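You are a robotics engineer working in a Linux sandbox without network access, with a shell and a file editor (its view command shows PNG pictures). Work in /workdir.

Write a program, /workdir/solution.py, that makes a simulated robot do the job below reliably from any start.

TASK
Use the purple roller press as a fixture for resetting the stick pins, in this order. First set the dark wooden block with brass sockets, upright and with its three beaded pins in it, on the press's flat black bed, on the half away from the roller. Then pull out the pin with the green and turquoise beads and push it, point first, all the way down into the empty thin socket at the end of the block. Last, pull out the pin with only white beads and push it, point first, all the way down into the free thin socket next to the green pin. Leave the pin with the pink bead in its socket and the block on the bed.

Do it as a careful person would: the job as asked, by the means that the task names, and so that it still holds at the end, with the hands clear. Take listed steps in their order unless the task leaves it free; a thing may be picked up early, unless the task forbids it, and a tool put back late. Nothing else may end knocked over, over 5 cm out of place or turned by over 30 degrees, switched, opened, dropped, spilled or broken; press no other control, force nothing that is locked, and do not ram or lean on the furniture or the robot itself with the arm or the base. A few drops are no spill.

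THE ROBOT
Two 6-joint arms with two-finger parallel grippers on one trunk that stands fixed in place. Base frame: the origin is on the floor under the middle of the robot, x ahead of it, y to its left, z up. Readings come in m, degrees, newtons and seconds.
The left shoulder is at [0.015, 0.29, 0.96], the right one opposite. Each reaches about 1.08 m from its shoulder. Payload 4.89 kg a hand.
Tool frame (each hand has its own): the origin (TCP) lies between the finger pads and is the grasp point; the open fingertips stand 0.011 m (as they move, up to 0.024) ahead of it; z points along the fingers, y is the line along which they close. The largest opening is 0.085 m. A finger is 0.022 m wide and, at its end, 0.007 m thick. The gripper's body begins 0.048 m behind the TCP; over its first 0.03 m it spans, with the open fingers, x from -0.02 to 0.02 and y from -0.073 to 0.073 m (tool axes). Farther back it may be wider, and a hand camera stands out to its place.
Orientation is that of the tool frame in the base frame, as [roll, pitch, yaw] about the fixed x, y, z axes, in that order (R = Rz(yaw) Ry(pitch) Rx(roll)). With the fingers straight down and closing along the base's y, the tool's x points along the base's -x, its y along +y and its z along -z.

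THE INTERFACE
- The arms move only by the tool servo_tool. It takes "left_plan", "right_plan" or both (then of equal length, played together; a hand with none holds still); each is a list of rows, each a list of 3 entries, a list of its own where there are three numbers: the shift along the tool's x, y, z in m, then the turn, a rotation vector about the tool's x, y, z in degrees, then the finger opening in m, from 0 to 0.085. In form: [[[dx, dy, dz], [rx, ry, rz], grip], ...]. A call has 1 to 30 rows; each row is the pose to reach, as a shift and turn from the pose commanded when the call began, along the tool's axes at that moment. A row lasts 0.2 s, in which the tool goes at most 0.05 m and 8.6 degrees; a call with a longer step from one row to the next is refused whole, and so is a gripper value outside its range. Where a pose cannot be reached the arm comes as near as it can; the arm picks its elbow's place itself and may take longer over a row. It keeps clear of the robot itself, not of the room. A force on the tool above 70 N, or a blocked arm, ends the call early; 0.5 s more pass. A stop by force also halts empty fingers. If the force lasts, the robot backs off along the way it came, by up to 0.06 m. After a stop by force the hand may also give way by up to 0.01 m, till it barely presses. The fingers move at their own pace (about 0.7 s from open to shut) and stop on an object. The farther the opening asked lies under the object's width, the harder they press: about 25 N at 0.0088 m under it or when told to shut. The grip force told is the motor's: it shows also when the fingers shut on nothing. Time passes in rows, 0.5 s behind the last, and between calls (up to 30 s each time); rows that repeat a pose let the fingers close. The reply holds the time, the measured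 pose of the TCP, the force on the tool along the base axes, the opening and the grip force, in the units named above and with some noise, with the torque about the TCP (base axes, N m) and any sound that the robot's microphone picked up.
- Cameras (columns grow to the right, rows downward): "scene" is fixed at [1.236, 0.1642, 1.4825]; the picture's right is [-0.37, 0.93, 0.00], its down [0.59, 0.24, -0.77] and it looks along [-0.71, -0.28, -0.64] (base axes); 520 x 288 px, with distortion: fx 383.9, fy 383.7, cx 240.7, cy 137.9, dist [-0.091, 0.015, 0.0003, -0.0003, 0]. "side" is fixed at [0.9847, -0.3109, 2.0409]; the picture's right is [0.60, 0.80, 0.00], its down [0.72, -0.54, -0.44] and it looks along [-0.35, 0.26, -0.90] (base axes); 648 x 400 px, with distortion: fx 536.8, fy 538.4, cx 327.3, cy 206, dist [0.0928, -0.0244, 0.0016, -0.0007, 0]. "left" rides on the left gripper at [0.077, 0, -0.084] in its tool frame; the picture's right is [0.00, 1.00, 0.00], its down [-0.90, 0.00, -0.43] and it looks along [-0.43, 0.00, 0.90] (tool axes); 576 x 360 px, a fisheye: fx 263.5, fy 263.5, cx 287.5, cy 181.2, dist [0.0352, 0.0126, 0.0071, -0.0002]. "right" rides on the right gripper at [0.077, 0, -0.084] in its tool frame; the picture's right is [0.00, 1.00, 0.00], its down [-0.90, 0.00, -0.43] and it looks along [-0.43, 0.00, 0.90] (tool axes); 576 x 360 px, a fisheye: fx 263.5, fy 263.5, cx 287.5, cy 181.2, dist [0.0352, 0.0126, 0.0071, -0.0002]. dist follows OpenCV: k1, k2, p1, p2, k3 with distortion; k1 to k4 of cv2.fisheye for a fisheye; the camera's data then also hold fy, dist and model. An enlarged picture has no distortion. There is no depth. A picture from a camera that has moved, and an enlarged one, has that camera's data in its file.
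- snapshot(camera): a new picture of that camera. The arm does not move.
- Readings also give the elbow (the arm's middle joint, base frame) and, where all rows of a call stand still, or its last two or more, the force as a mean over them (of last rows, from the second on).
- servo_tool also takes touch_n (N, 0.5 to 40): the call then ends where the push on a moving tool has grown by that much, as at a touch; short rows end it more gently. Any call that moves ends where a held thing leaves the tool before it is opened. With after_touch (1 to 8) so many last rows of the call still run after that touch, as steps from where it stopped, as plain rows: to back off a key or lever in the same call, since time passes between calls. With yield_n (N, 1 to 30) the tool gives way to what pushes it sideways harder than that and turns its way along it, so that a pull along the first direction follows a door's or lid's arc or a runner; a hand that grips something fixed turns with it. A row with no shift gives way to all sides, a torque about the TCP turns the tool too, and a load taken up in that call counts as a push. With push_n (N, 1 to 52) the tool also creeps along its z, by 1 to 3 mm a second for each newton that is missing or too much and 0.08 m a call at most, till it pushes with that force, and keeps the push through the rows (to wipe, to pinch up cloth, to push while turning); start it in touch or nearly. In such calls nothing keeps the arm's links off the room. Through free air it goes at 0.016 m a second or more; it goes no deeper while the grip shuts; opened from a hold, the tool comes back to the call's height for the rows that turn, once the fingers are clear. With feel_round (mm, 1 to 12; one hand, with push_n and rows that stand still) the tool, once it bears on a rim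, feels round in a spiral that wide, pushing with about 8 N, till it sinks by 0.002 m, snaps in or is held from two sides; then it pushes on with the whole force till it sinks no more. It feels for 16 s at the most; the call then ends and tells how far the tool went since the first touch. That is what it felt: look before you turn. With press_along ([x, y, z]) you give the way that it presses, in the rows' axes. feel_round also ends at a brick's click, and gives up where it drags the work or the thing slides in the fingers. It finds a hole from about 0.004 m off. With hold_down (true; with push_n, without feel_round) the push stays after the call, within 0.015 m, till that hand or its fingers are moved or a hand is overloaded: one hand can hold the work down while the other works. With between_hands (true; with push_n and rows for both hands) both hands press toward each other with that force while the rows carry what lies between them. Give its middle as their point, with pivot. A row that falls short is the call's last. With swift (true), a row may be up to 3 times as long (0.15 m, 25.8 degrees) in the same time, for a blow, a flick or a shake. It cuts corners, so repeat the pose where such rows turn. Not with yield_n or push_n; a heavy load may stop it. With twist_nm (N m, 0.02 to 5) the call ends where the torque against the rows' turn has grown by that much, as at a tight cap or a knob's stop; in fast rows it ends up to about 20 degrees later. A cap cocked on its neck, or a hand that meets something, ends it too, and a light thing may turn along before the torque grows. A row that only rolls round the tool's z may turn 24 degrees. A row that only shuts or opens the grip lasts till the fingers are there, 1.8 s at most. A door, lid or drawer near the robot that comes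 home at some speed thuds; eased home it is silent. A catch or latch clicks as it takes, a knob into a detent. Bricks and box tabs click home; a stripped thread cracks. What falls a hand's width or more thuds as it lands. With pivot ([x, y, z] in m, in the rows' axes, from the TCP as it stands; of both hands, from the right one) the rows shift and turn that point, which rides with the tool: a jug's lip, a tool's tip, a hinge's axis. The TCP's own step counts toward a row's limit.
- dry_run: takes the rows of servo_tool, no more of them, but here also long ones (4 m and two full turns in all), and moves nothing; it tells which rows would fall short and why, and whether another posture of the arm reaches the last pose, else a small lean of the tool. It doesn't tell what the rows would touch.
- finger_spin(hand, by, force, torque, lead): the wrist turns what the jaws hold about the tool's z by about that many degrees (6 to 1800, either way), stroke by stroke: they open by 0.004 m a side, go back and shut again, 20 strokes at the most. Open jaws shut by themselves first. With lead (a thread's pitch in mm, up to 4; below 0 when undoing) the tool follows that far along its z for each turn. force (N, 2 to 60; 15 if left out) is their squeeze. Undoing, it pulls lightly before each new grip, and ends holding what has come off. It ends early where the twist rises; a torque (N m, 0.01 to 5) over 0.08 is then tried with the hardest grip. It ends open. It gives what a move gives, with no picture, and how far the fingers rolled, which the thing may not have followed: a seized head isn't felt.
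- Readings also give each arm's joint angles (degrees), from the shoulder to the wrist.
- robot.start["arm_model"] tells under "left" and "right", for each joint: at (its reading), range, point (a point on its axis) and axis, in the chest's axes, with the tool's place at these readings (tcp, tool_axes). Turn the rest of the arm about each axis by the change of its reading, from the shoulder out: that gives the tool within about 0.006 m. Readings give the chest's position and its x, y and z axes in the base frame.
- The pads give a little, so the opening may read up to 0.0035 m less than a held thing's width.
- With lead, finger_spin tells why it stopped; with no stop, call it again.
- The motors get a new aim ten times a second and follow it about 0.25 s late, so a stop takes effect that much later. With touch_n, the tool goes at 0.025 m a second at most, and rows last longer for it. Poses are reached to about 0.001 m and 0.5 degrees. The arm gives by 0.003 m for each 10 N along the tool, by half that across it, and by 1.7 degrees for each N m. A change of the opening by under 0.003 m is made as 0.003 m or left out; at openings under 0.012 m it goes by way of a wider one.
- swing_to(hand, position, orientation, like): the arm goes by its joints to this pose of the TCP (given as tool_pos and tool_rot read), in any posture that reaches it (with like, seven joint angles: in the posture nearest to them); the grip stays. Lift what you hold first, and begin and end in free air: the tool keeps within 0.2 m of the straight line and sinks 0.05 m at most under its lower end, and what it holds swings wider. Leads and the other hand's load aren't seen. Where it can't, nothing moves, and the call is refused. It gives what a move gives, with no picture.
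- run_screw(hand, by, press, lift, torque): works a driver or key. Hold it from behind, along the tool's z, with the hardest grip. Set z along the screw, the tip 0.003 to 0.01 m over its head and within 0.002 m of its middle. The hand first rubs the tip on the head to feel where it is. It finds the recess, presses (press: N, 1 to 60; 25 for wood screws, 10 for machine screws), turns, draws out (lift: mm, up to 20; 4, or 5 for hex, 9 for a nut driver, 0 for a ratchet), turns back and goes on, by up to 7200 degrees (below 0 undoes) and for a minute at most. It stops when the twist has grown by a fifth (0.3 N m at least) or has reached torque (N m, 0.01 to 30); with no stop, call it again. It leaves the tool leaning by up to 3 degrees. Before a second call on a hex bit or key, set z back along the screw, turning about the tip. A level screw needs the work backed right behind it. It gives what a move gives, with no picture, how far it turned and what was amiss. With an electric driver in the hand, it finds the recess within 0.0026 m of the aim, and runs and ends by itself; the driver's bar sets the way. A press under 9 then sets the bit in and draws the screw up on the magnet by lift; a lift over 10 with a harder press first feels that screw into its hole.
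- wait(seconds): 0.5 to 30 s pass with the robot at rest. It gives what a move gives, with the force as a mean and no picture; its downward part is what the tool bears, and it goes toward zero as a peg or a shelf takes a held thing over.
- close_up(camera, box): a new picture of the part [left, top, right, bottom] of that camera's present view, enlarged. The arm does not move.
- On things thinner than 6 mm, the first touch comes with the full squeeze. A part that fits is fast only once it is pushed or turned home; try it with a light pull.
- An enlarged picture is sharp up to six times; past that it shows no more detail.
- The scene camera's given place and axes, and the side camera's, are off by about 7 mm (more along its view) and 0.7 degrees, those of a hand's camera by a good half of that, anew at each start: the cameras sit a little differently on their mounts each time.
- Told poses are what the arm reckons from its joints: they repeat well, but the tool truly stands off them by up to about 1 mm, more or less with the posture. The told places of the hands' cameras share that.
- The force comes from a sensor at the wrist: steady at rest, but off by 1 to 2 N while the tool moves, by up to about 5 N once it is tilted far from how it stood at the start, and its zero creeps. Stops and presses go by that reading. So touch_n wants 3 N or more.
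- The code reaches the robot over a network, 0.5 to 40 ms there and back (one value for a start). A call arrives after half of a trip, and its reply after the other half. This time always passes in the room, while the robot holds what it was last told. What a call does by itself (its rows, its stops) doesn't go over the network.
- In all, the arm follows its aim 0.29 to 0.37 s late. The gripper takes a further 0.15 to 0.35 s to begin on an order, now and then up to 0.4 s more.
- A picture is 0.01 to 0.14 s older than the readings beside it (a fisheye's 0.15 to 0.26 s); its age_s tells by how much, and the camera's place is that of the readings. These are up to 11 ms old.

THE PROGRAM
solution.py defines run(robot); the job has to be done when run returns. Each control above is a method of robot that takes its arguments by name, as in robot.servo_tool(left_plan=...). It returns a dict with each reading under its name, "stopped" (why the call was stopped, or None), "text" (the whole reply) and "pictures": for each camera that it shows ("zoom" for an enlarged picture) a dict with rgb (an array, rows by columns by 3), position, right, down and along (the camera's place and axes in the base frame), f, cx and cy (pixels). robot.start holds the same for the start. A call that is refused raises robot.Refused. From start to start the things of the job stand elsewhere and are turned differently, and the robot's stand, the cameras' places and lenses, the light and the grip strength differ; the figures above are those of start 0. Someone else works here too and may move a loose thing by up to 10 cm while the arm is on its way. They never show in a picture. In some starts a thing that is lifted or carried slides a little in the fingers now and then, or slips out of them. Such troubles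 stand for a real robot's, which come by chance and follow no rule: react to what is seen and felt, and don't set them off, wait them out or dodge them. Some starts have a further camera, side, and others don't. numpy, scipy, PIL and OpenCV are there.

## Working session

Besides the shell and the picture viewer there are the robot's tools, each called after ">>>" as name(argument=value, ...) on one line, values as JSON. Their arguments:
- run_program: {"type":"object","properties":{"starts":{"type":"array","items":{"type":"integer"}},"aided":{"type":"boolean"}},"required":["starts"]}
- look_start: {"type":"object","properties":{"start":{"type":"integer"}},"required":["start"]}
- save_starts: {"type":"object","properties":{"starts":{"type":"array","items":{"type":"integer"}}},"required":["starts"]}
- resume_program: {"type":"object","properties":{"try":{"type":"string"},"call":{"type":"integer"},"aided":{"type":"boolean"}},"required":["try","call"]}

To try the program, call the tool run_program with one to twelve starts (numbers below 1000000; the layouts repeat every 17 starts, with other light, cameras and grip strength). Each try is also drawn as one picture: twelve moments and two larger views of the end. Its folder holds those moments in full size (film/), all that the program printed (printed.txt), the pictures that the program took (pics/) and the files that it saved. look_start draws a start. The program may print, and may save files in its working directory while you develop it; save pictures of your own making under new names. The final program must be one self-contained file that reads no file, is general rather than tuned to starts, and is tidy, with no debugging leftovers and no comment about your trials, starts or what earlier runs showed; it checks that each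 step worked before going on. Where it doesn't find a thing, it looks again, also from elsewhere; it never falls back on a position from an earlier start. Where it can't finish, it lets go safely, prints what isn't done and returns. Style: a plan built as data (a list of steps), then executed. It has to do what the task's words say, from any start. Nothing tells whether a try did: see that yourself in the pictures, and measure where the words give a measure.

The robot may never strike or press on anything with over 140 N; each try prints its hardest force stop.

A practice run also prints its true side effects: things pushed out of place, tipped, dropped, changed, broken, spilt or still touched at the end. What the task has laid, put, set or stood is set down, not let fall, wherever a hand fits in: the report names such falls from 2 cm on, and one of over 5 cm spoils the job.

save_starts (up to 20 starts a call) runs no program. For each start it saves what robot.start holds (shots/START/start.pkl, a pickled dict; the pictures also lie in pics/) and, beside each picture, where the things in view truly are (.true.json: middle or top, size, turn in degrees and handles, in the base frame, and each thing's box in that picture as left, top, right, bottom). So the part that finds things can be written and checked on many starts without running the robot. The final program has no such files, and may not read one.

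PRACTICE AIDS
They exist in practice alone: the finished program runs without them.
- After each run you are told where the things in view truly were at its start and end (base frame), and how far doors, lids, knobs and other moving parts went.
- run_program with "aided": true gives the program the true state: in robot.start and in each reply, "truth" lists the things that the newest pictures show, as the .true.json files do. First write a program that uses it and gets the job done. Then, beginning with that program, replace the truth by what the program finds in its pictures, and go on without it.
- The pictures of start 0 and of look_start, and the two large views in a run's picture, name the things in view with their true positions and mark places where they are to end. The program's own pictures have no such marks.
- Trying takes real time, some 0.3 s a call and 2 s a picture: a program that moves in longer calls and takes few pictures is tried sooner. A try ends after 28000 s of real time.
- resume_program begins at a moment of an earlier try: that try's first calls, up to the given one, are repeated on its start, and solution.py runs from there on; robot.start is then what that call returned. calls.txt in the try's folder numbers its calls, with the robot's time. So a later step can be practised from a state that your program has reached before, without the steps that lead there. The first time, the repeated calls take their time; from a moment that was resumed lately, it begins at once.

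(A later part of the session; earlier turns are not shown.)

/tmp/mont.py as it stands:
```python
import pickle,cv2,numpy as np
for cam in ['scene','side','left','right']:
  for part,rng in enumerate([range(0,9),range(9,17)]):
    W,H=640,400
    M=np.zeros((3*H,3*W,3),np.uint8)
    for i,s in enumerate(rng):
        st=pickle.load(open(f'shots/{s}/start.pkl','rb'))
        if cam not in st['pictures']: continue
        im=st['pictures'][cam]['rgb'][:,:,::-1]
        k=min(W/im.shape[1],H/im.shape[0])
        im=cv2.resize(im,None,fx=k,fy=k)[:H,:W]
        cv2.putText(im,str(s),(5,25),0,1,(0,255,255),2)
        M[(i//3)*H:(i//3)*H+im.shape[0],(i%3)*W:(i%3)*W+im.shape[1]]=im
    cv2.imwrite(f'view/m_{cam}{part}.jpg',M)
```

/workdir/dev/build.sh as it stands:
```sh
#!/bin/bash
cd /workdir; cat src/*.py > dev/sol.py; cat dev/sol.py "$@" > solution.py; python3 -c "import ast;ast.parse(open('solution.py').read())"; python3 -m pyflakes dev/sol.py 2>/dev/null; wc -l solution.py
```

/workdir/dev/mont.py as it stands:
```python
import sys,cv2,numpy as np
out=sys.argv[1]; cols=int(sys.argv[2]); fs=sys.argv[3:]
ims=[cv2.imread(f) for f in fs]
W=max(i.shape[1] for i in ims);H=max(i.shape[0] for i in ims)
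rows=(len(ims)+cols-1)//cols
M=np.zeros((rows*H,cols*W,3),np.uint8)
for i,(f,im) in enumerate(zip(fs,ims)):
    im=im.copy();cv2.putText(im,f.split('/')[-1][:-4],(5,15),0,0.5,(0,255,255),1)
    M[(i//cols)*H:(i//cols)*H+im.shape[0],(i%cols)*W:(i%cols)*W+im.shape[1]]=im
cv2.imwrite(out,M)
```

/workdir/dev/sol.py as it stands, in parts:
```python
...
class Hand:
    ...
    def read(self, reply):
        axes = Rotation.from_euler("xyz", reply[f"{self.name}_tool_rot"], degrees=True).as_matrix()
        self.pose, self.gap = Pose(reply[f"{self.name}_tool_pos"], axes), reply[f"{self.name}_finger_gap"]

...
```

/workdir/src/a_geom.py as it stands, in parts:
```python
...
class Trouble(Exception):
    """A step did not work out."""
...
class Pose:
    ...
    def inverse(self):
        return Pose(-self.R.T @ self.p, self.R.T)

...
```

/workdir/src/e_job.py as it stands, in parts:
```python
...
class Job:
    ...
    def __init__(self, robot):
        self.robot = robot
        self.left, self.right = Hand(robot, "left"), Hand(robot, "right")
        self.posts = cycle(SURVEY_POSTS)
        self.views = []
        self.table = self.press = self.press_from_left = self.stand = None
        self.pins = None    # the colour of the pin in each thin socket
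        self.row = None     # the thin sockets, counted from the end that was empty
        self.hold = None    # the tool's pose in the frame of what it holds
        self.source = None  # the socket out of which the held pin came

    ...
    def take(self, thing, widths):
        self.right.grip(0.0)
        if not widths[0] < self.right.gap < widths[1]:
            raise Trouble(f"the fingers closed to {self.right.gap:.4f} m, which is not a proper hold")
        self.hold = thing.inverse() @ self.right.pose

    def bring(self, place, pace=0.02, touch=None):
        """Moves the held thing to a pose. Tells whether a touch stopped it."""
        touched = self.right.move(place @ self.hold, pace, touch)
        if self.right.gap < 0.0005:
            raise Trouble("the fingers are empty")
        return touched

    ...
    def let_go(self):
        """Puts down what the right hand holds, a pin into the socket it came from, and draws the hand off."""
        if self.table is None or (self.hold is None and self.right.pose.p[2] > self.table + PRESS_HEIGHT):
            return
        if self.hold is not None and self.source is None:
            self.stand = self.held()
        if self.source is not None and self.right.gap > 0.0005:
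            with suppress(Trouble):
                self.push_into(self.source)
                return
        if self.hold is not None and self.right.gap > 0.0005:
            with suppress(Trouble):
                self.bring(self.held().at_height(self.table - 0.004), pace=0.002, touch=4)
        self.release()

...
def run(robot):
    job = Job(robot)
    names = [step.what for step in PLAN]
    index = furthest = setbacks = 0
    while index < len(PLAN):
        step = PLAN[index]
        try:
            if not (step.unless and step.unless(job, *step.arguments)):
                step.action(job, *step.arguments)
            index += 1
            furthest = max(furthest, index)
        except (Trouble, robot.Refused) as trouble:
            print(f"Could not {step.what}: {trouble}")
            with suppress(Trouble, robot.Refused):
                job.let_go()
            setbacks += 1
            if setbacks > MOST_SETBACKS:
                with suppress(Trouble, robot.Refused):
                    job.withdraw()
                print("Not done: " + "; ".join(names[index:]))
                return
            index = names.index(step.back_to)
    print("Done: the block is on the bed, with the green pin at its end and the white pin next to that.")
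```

View /workdir/runs/008_start0/film.png

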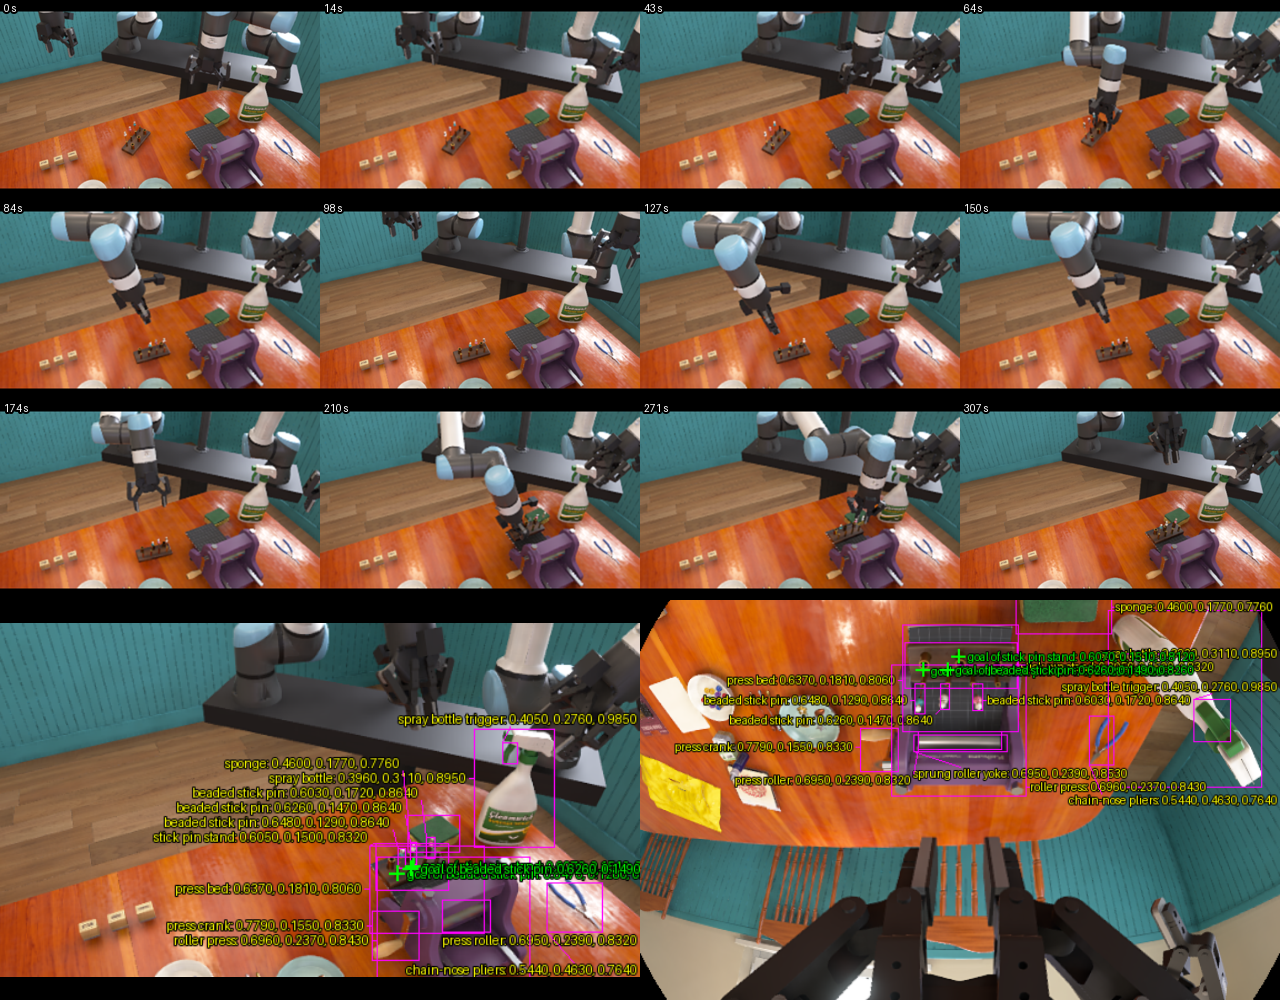

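```bash
cd /workdir && grep -v "head\|^     T" runs/008_start0/log.txt | cut -c1-150 | sed -n '148,300p' | sed -e "s/{'camera': //; s/'box': //" | grep -v close_up; sed -n '44p;82p' runs/008_start0/calls.txt | cut -c1-600; cat runs/008_start0/printed.txt | tail -5 | cut -c1-300
```

```text
  #111 188.9 r [0.7602, -0.0698, 0.9562] [-179.7, -18.4, 127.6] F [-0.6, -0.3, 0.8] gap 0.0699 
  #112 190.8 r [0.76, -0.0692, 0.8792] [179.9, -18.3, 127.3] F [0.4, -0.4, 0.0] gap 0.0699 
     fit_stand S[0, 2, 3, 4, 5, 6] P[ 0.7174 -0.0148  0.7602] y-52.8 t0.1 0.1s
  #114 196.3 r [0.7401, -0.0447, 0.7843] [-180.0, -18.4, 127.3] F [0.0, -0.3, 0.7] gap 0.0699 
     fit_stand S[0, 2, 4, 5, 6] P[ 0.7174 -0.0151  0.76  ] y-52.8 t0.2 0.1s
  #116 198.3 r [0.7402, -0.0448, 0.7844] [179.9, -18.4, 127.3] F [0.0, -0.3, 0.8] gap 0.0521 
== carry_stand ()
     fit_press P[0.5794 0.1284 0.8123] y46.1 t0.0 1.2s
  #118 201.1 r [0.7403, -0.0447, 0.8297] [179.9, -18.3, 127.3] F [-0.5, -0.4, -0.7] gap 0.0521 
     fit_stand S[0, 2, 4, 5, 6] P[ 0.717  -0.0152  0.8053] y-53.0 t0.2 0.2s
  #120 202.6 r [0.7417, -0.027, 0.8295] [-179.9, -17.7, 127.2] F [-0.4, 0.2, -1.3] gap 0.0521 
     fit_stand S[0, 1, 2, 4, 5, 6] P[0.7188 0.0017 0.8016] y-52.8 t5.0 0.2s
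  #122 204.4 r [0.7471, -0.0246, 0.8293] [-179.6, -22.7, 135.4] F [-0.4, -0.6, -0.7] gap 0.0521 
     fit_stand S[0, 1, 2, 4, 5, 6] P[0.7186 0.0019 0.8044] y-44.5 t0.3 0.2s
  #124 206.1 r [0.748, -0.0241, 0.8548] [-179.9, -23.0, 135.5] F [-0.1, -0.2, -1.0] gap 0.0521 
     fit_stand S[0, 1, 2, 4, 5, 6] P[0.7197 0.0026 0.8306] y-44.5 t0.4 0.2s
     fit_press P[0.5794 0.1284 0.8123] y46.1 t0.0 1.1s
  #127 210.5 r [0.6324, 0.1225, 0.8543] [-179.8, -22.9, 135.4] F [-0.3, -0.6, -1.1] gap 0.0521 
== lower_stand ()
     fit_stand S[0, 1, 2, 4, 5, 6] P[0.6039 0.1492 0.8296] y-44.5 t0.1 0.2s
  #129 212.2 r [0.6324, 0.1225, 0.8469] [-179.8, -22.9, 135.4] F [-0.2, -0.6, -0.9] gap 0.0521 
  #130 214.8 r [0.6324, 0.1228, 0.8365] [-179.8, -23.0, 135.5] F [0.0, -1.2, 1.0] gap 0.0521 stopped in row 10 (right hand): the force on the tool cha
     fit_stand S[0, 1, 2, 4, 5, 6] P[0.6043 0.1495 0.812 ] y-44.5 t0.2 0.2s
  #132 216.9 r [0.6324, 0.1228, 0.8364] [-179.8, -23.0, 135.5] F [0.4, -0.8, 0.5] gap 0.0703 
  #133 219.0 r [0.6463, 0.109, 0.8826] [-179.8, -23.0, 135.5] F [0.2, -1.3, 0.4] gap 0.0703 
  #134 221.3 r [0.6462, 0.1087, 0.9861] [-179.8, -23.0, 135.5] F [-0.4, -0.2, -0.3] gap 0.0703 
== inspect ()
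  #136 226.0 r [0.5667, 0.1119, 1.0046] [-179.8, 28.0, -134.4] F [0.0, 0.0, 0.6] gap 0.0703 
     fit_stand S[0, 1, 2, 3, 4, 5, 6] P[0.6046 0.15   0.8119] y-44.3 t0.2 0.1s
     tell_pins (white, pink, green, None) 0.1s
== align_observer ()
     fit_stand S[0, 1, 2, 3, 4, 5, 6] P[0.611  0.1529 0.8067] y-44.1 t0.5 0.1s
== pull_pin ('green', 0)
  #139 228.9 r [0.5667, 0.1119, 1.0046] [-179.8, 28.0, -134.4] F [-0.1, 0.0, 0.5] gap 0.022 
  #140 231.6 r [0.6256, 0.1496, 0.9445] [-179.9, 0.1, -169.4] F [0.0, 0.5, 0.2] gap 0.022 
     fit_stand S[0, 1, 2, 3, 4, 5, 6] P[0.6046 0.1499 0.8119] y-44.4 t0.1 0.2s
  #142 235.3 r [0.6253, 0.1495, 0.8996] [-179.9, 0.1, -169.4] F [0.5, 0.1, 0.4] gap 0.022 
  #143 237.4 r [0.6254, 0.1495, 0.8997] [-179.9, 0.1, -169.4] F [0.3, 0.2, 0.4] gap 0.0087 
  #144 240.1 r [0.6255, 0.1495, 0.9363] [-179.9, 0.1, -169.4] F [0.7, -0.8, -0.2] gap 0.0087 
== insert_pin ('green', 0)
  #145 241.3 r [0.6255, 0.1495, 0.9363] [-179.9, 0.1, -169.4] F [0.8, -0.6, -0.1] gap 0.0087 
  #146 242.8 r [0.6133, 0.1364, 0.9371] [-179.9, 0.1, -169.4] F [-0.2, -0.2, 0.1] gap 0.0087 
  #147 244.5 r [0.6341, 0.1151, 0.9368] [-179.9, 0.1, -169.4] F [0.1, 0.2, -0.1] gap 0.0087 
  #148 246.4 r [0.6464, 0.1288, 0.9361] [-179.9, 0.1, -169.4] F [0.0, -0.4, 0.1] gap 0.0087 
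     fit_stand S[0, 1, 2, 3, 4, 5, 6] P[0.6045 0.1499 0.8124] y-44.4 t0.1 0.2s
     fit_stand S[0, 1, 2, 3, 4, 5, 6] P[0.6049 0.1503 0.8117] y-44.1 t0.5 0.1s
     shaft 0.99
     shaft 0.82
     cross_planes P[0.0448 0.0139 0.05  ] y-0.0 t1.8 0.0s
  #151 248.3 r [0.649, 0.1285, 0.9343] [179.3, -1.6, -169.3] F [-0.6, -0.5, 0.9] gap 0.0087 
  #152 251.6 r [0.6492, 0.1285, 0.9188] [179.4, -1.6, -169.3] F [-0.1, -0.2, 0.6] gap 0.0087 
     fit_stand S[0, 1, 2, 3, 4, 5, 6] P[0.6044 0.1497 0.8122] y-44.4 t0.1 0.2s
     fit_stand S[0, 1, 2, 3, 4, 5, 6] P[0.6049 0.1504 0.8118] y-44.1 t0.5 0.2s
     shaft 1.0
     shaft 0.75
     cross_planes P[0.0446 0.0145 0.0329] y0.1 t0.3 0.0s
  #155 256.4 r [0.6494, 0.1289, 0.8995] [179.8, -1.5, -169.4] F [-0.1, 0.0, 0.9] gap 0.0091 stopped in row 18 (right hand): the force on the tool chan
  #156 258.3 r [0.6494, 0.1289, 0.8995] [179.8, -1.5, -169.4] F [-0.2, 0.0, -0.3] gap 0.0217 
  #157 260.6 r [0.6504, 0.1281, 0.9494] [179.8, -1.5, -169.4] F [0.3, -0.2, -0.3] gap 0.0217 
  #158 262.1 r [0.6505, 0.1281, 0.9861] [179.8, -1.5, -169.4] F [0.0, 0.1, -0.2] gap 0.0217 
== inspect ('green',)
  #160 264.8 r [0.5671, 0.1114, 1.0047] [179.7, 28.1, -134.8] F [0.0, -0.1, 0.5] gap 0.0217 
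     fit_stand S[0, 1, 2, 3, 4, 5, 6] P[0.6043 0.1501 0.8122] y-44.3 t0.2 0.1s
     tell_pins (white, pink, None, green) 0.1s
== pull_pin ('white', 1)
  #162 267.7 r [0.5818, 0.1918, 0.9448] [-179.9, 0.0, -169.7] F [-0.3, -0.5, -0.1] gap 0.0217 
     fit_stand S[0, 1, 2, 3, 4, 5, 6] P[0.6048 0.1504 0.8121] y-44.3 t0.3 0.2s
  #164 271.4 r [0.5827, 0.1912, 0.8996] [-179.9, 0.0, -169.7] F [-0.3, 0.2, 0.6] gap 0.0217 
  #165 273.3 r [0.5827, 0.1912, 0.8996] [-179.9, 0.0, -169.7] F [0.1, -0.1, 0.3] gap 0.0087 
  #166 276.0 r [0.5825, 0.1912, 0.9366] [-179.9, 0.0, -169.7] F [-0.3, 0.1, -0.5] gap 0.0084 
== insert_pin ('white', 1)
  #167 277.3 r [0.5825, 0.1912, 0.9365] [-179.9, 0.0, -169.7] F [-0.9, -0.1, -0.6] gap 0.0084 
  #168 278.8 r [0.5704, 0.1783, 0.9369] [-179.9, 0.0, -169.7] F [-0.1, -0.1, 0.2] gap 0.0084 
  #169 281.3 r [0.6136, 0.1365, 0.9363] [-179.9, 0.0, -169.7] F [0.0, -0.4, 0.2] gap 0.0084 
  #170 283.2 r [0.6256, 0.1494, 0.936] [-179.9, 0.0, -169.7] F [-0.5, 0.2, 0.1] gap 0.0084 
     fit_stand S[0, 1, 2, 3, 4, 5, 6] P[0.6047 0.1501 0.8121] y-44.4 t0.2 0.1s
     fit_stand S[0, 1, 2, 3, 4, 5, 6] P[0.605  0.1503 0.8118] y-44.1 t0.5 0.1s
     shaft 0.99
     shaft 0.84
     cross_planes P[0.0158 0.0145 0.0506] y0.0 t2.5 0.0s
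  #173 284.9 r [0.6282, 0.1495, 0.9364] [179.5, -2.3, -169.7] F [-0.1, -0.1, 0.2] gap 0.0084 
     fit_stand S[0, 1, 2, 3, 4, 5, 6] P[0.6046 0.1499 0.812 ] y-44.4 t0.2 0.1s
     fit_stand S[0, 1, 2, 3, 4, 5, 6] P[0.6049 0.1504 0.8118] y-44.1 t0.4 0.2s
     shaft 0.99
     shaft 0.84
     cross_planes P[0.0153 0.0143 0.0511] y0.0 t0.2 0.0s
  #176 286.8 r [0.6282, 0.1495, 0.9332] [179.5, -2.3, -169.7] F [0.5, -0.2, 0.7] gap 0.0084 
  #177 289.9 r [0.6279, 0.1499, 0.9183] [179.5, -2.3, -169.7] F [-0.7, 0.0, 0.7] gap 0.0084 
     fit_stand S[0, 1, 2, 3, 4, 5, 6] P[0.6048 0.1498 0.812 ] y-44.4 t0.2 0.2s
     fit_stand S[0, 1, 2, 3, 4, 5, 6] P[0.6049 0.1506 0.812 ] y-44.2 t0.5 0.2s
     shaft 0.98
     shaft 0.86
     cross_planes P[0.0147 0.0146 0.033 ] y0.0 t0.5 0.0s
  #180 294.4 r [0.628, 0.15, 0.8998] [179.6, -2.8, -169.7] F [0.0, 0.2, 1.4] gap 0.0084 stopped in row 17 (right hand): the force on the tool changed 
  #181 296.3 r [0.628, 0.15, 0.8998] [179.6, -2.8, -169.7] F [-0.1, -0.3, 0.6] gap 0.0224 
  #182 298.6 r [0.6308, 0.1504, 0.9498] [179.6, -2.8, -169.7] F [0.1, -0.4, 0.4] gap 0.0224 
  #183 300.1 r [0.6307, 0.1504, 0.9863] [179.6, -2.8, -169.7] F [0.4, 0.8, -0.3] gap 0.0224 
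== inspect ('green', 'white', 'pink')
  #185 302.8 r [0.5669, 0.1116, 1.0042] [-179.9, 28.0, -134.4] F [-0.1, -0.1, 0.3] gap 0.0224 
     fit_stand S[0, 1, 2, 3, 4, 5, 6] P[0.6042 0.1502 0.8122] y-44.3 t0.2 0.2s
     tell_pins (None, pink, white, green) 0.1s
== withdraw ()
  #187 304.6 l [0.5608, 0.3031, 1.1204] [-179.8, 33.0, 105.7] F [-2.7, 0.0, 2.1] gap 0.0851 
  #188 306.9 r [0.5673, 0.1124, 1.1195] [-179.9, 27.9, -134.4] F [-1.2, -0.5, 0.1] gap 0.0224 
!! Done: the block is on the bed, with the green pin at its end and the white pin next to that.
44 77.0 s servo_tool
82 141.2 s servo_tool
Could not carry the block to the press: stopped in row 4 (right hand): the held thing left the tool; the commanded pose is now the
Could not carry the block to the press: stopped in row 4 (right hand): the held thing left the tool; the commanded pose is now the
Done: the block is on the bed, with the green pin at its end and the white pin next to that.
```

```bash
cd /workdir && ls runs/008_start0/pics | grep png | tr '\n' ' '; python3 dev/mont.py view/m.jpg 3 runs/008_start0/pics/034_zoom.png runs/008_start0/pics/043_zoom.png runs/005_start1/pics/018_zoom.png
```

```text
000_left.png 000_right.png 000_scene.png 000_side.png 006_left.png 007_right.png 008_scene.png 009_side.png 013_zoom.png 017_zoom.png 020_zoom.png 024_zoom.png 028_zoom.png 032_zoom.png 039_zoom.png 042_zoom.png 044_zoom.png 047_zoom.png 049_zoom.png 053_zoom.png 068_left.png 069_right.png 070_scene.png 071_side.png 075_zoom.png 078_zoom.png 082_zoom.png 086_zoom.png 093_zoom.png 096_zoom.png 098_zoom.png 100_zoom.png 114_left.png 115_right.png 116_scene.png 117_side.png 120_zoom.png 123_zoom.png 127_zoom.png 130_zoom.png 137_zoom.png 139_zoom.png 142_zoom.png 144_zoom.png 146_zoom.png 148_zoom.png 150_zoom.png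 151_zoom.png 154_zoom.png 157_zoom.png 164_zoom.png 165_zoom.png 168_zoom.png 177_zoom.png 178_zoom.png 181_zoom.png 182_zoom.png 190_zoom.png 192_zoom.png 201_zoom.png 202_zoom.png 204_zoom.png 205_zoom.png 209_zoom.png 210_zoom.png 218_zoom.png [ WARN:0@0.012] global loadsave.cpp:275 findDecoder imread_('runs/008_start0/pics/034_zoom.png'): can't open/read file: check file path/integrity
[ WARN:0@0.013] global loadsave.cpp:275 findDecoder imread_('runs/008_start0/pics/043_zoom.png'): can't open/read file: check file path/integrity
Traceback (most recent call last):
  File "/workdir/dev/mont.py", line 4, in <module>
    W=max(i.shape[1] for i in ims);H=max(i.shape[0] for i in ims)
  File "/workdir/dev/mont.py", line 4, in <genexpr>
    W=max(i.shape[1] for i in ims);H=max(i.shape[0] for i in ims)
          ^^^^^^^
AttributeError: 'NoneType' object has no attribute 'shape'
```

View /workdir/view/m.jpg

```text
The path /workdir/view/m.jpg does not exist. Please provide a valid path.
```

```bash
cd /workdir && python3 - <<'EOF'
p='src/e_job.py'; s=open(p).read()
def rep(a,b):
    global s
    assert s.count(a)==1,a
    s=s.replace(a,b)
rep('''        self.source = None  # the socket''','''        self.width = None   # the gap of the fingers as they took it
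        self.source = None  # the socket''')
rep('''        self.hold = thing.inverse() @ self.right.pose
''','''        self.hold, self.width = thing.inverse() @ self.right.pose, self.right.gap

    def holding(self):
        return self.hold is not None and self.right.gap > self.width - 0.0045
''')
rep('''        if self.right.gap < 0.0005:
            raise Trouble("the fingers are empty")''','''        if not self.holding():
            raise Trouble("the fingers have lost their hold")''')
rep("if self.source is not None and self.right.gap > 0.0005:","if self.holding() and self.source is not None:")
rep("if self.hold is not None and self.right.gap > 0.0005:","if self.holding():")
rep('''    index = furthest = setbacks = 0''','''    index = setbacks = 0''')
rep('''            furthest = max(furthest, index)\n''','')
open(p,'w').write(s)
EOF
dev/build.sh dev/hook.py
```

```text
1083 solution.py
```

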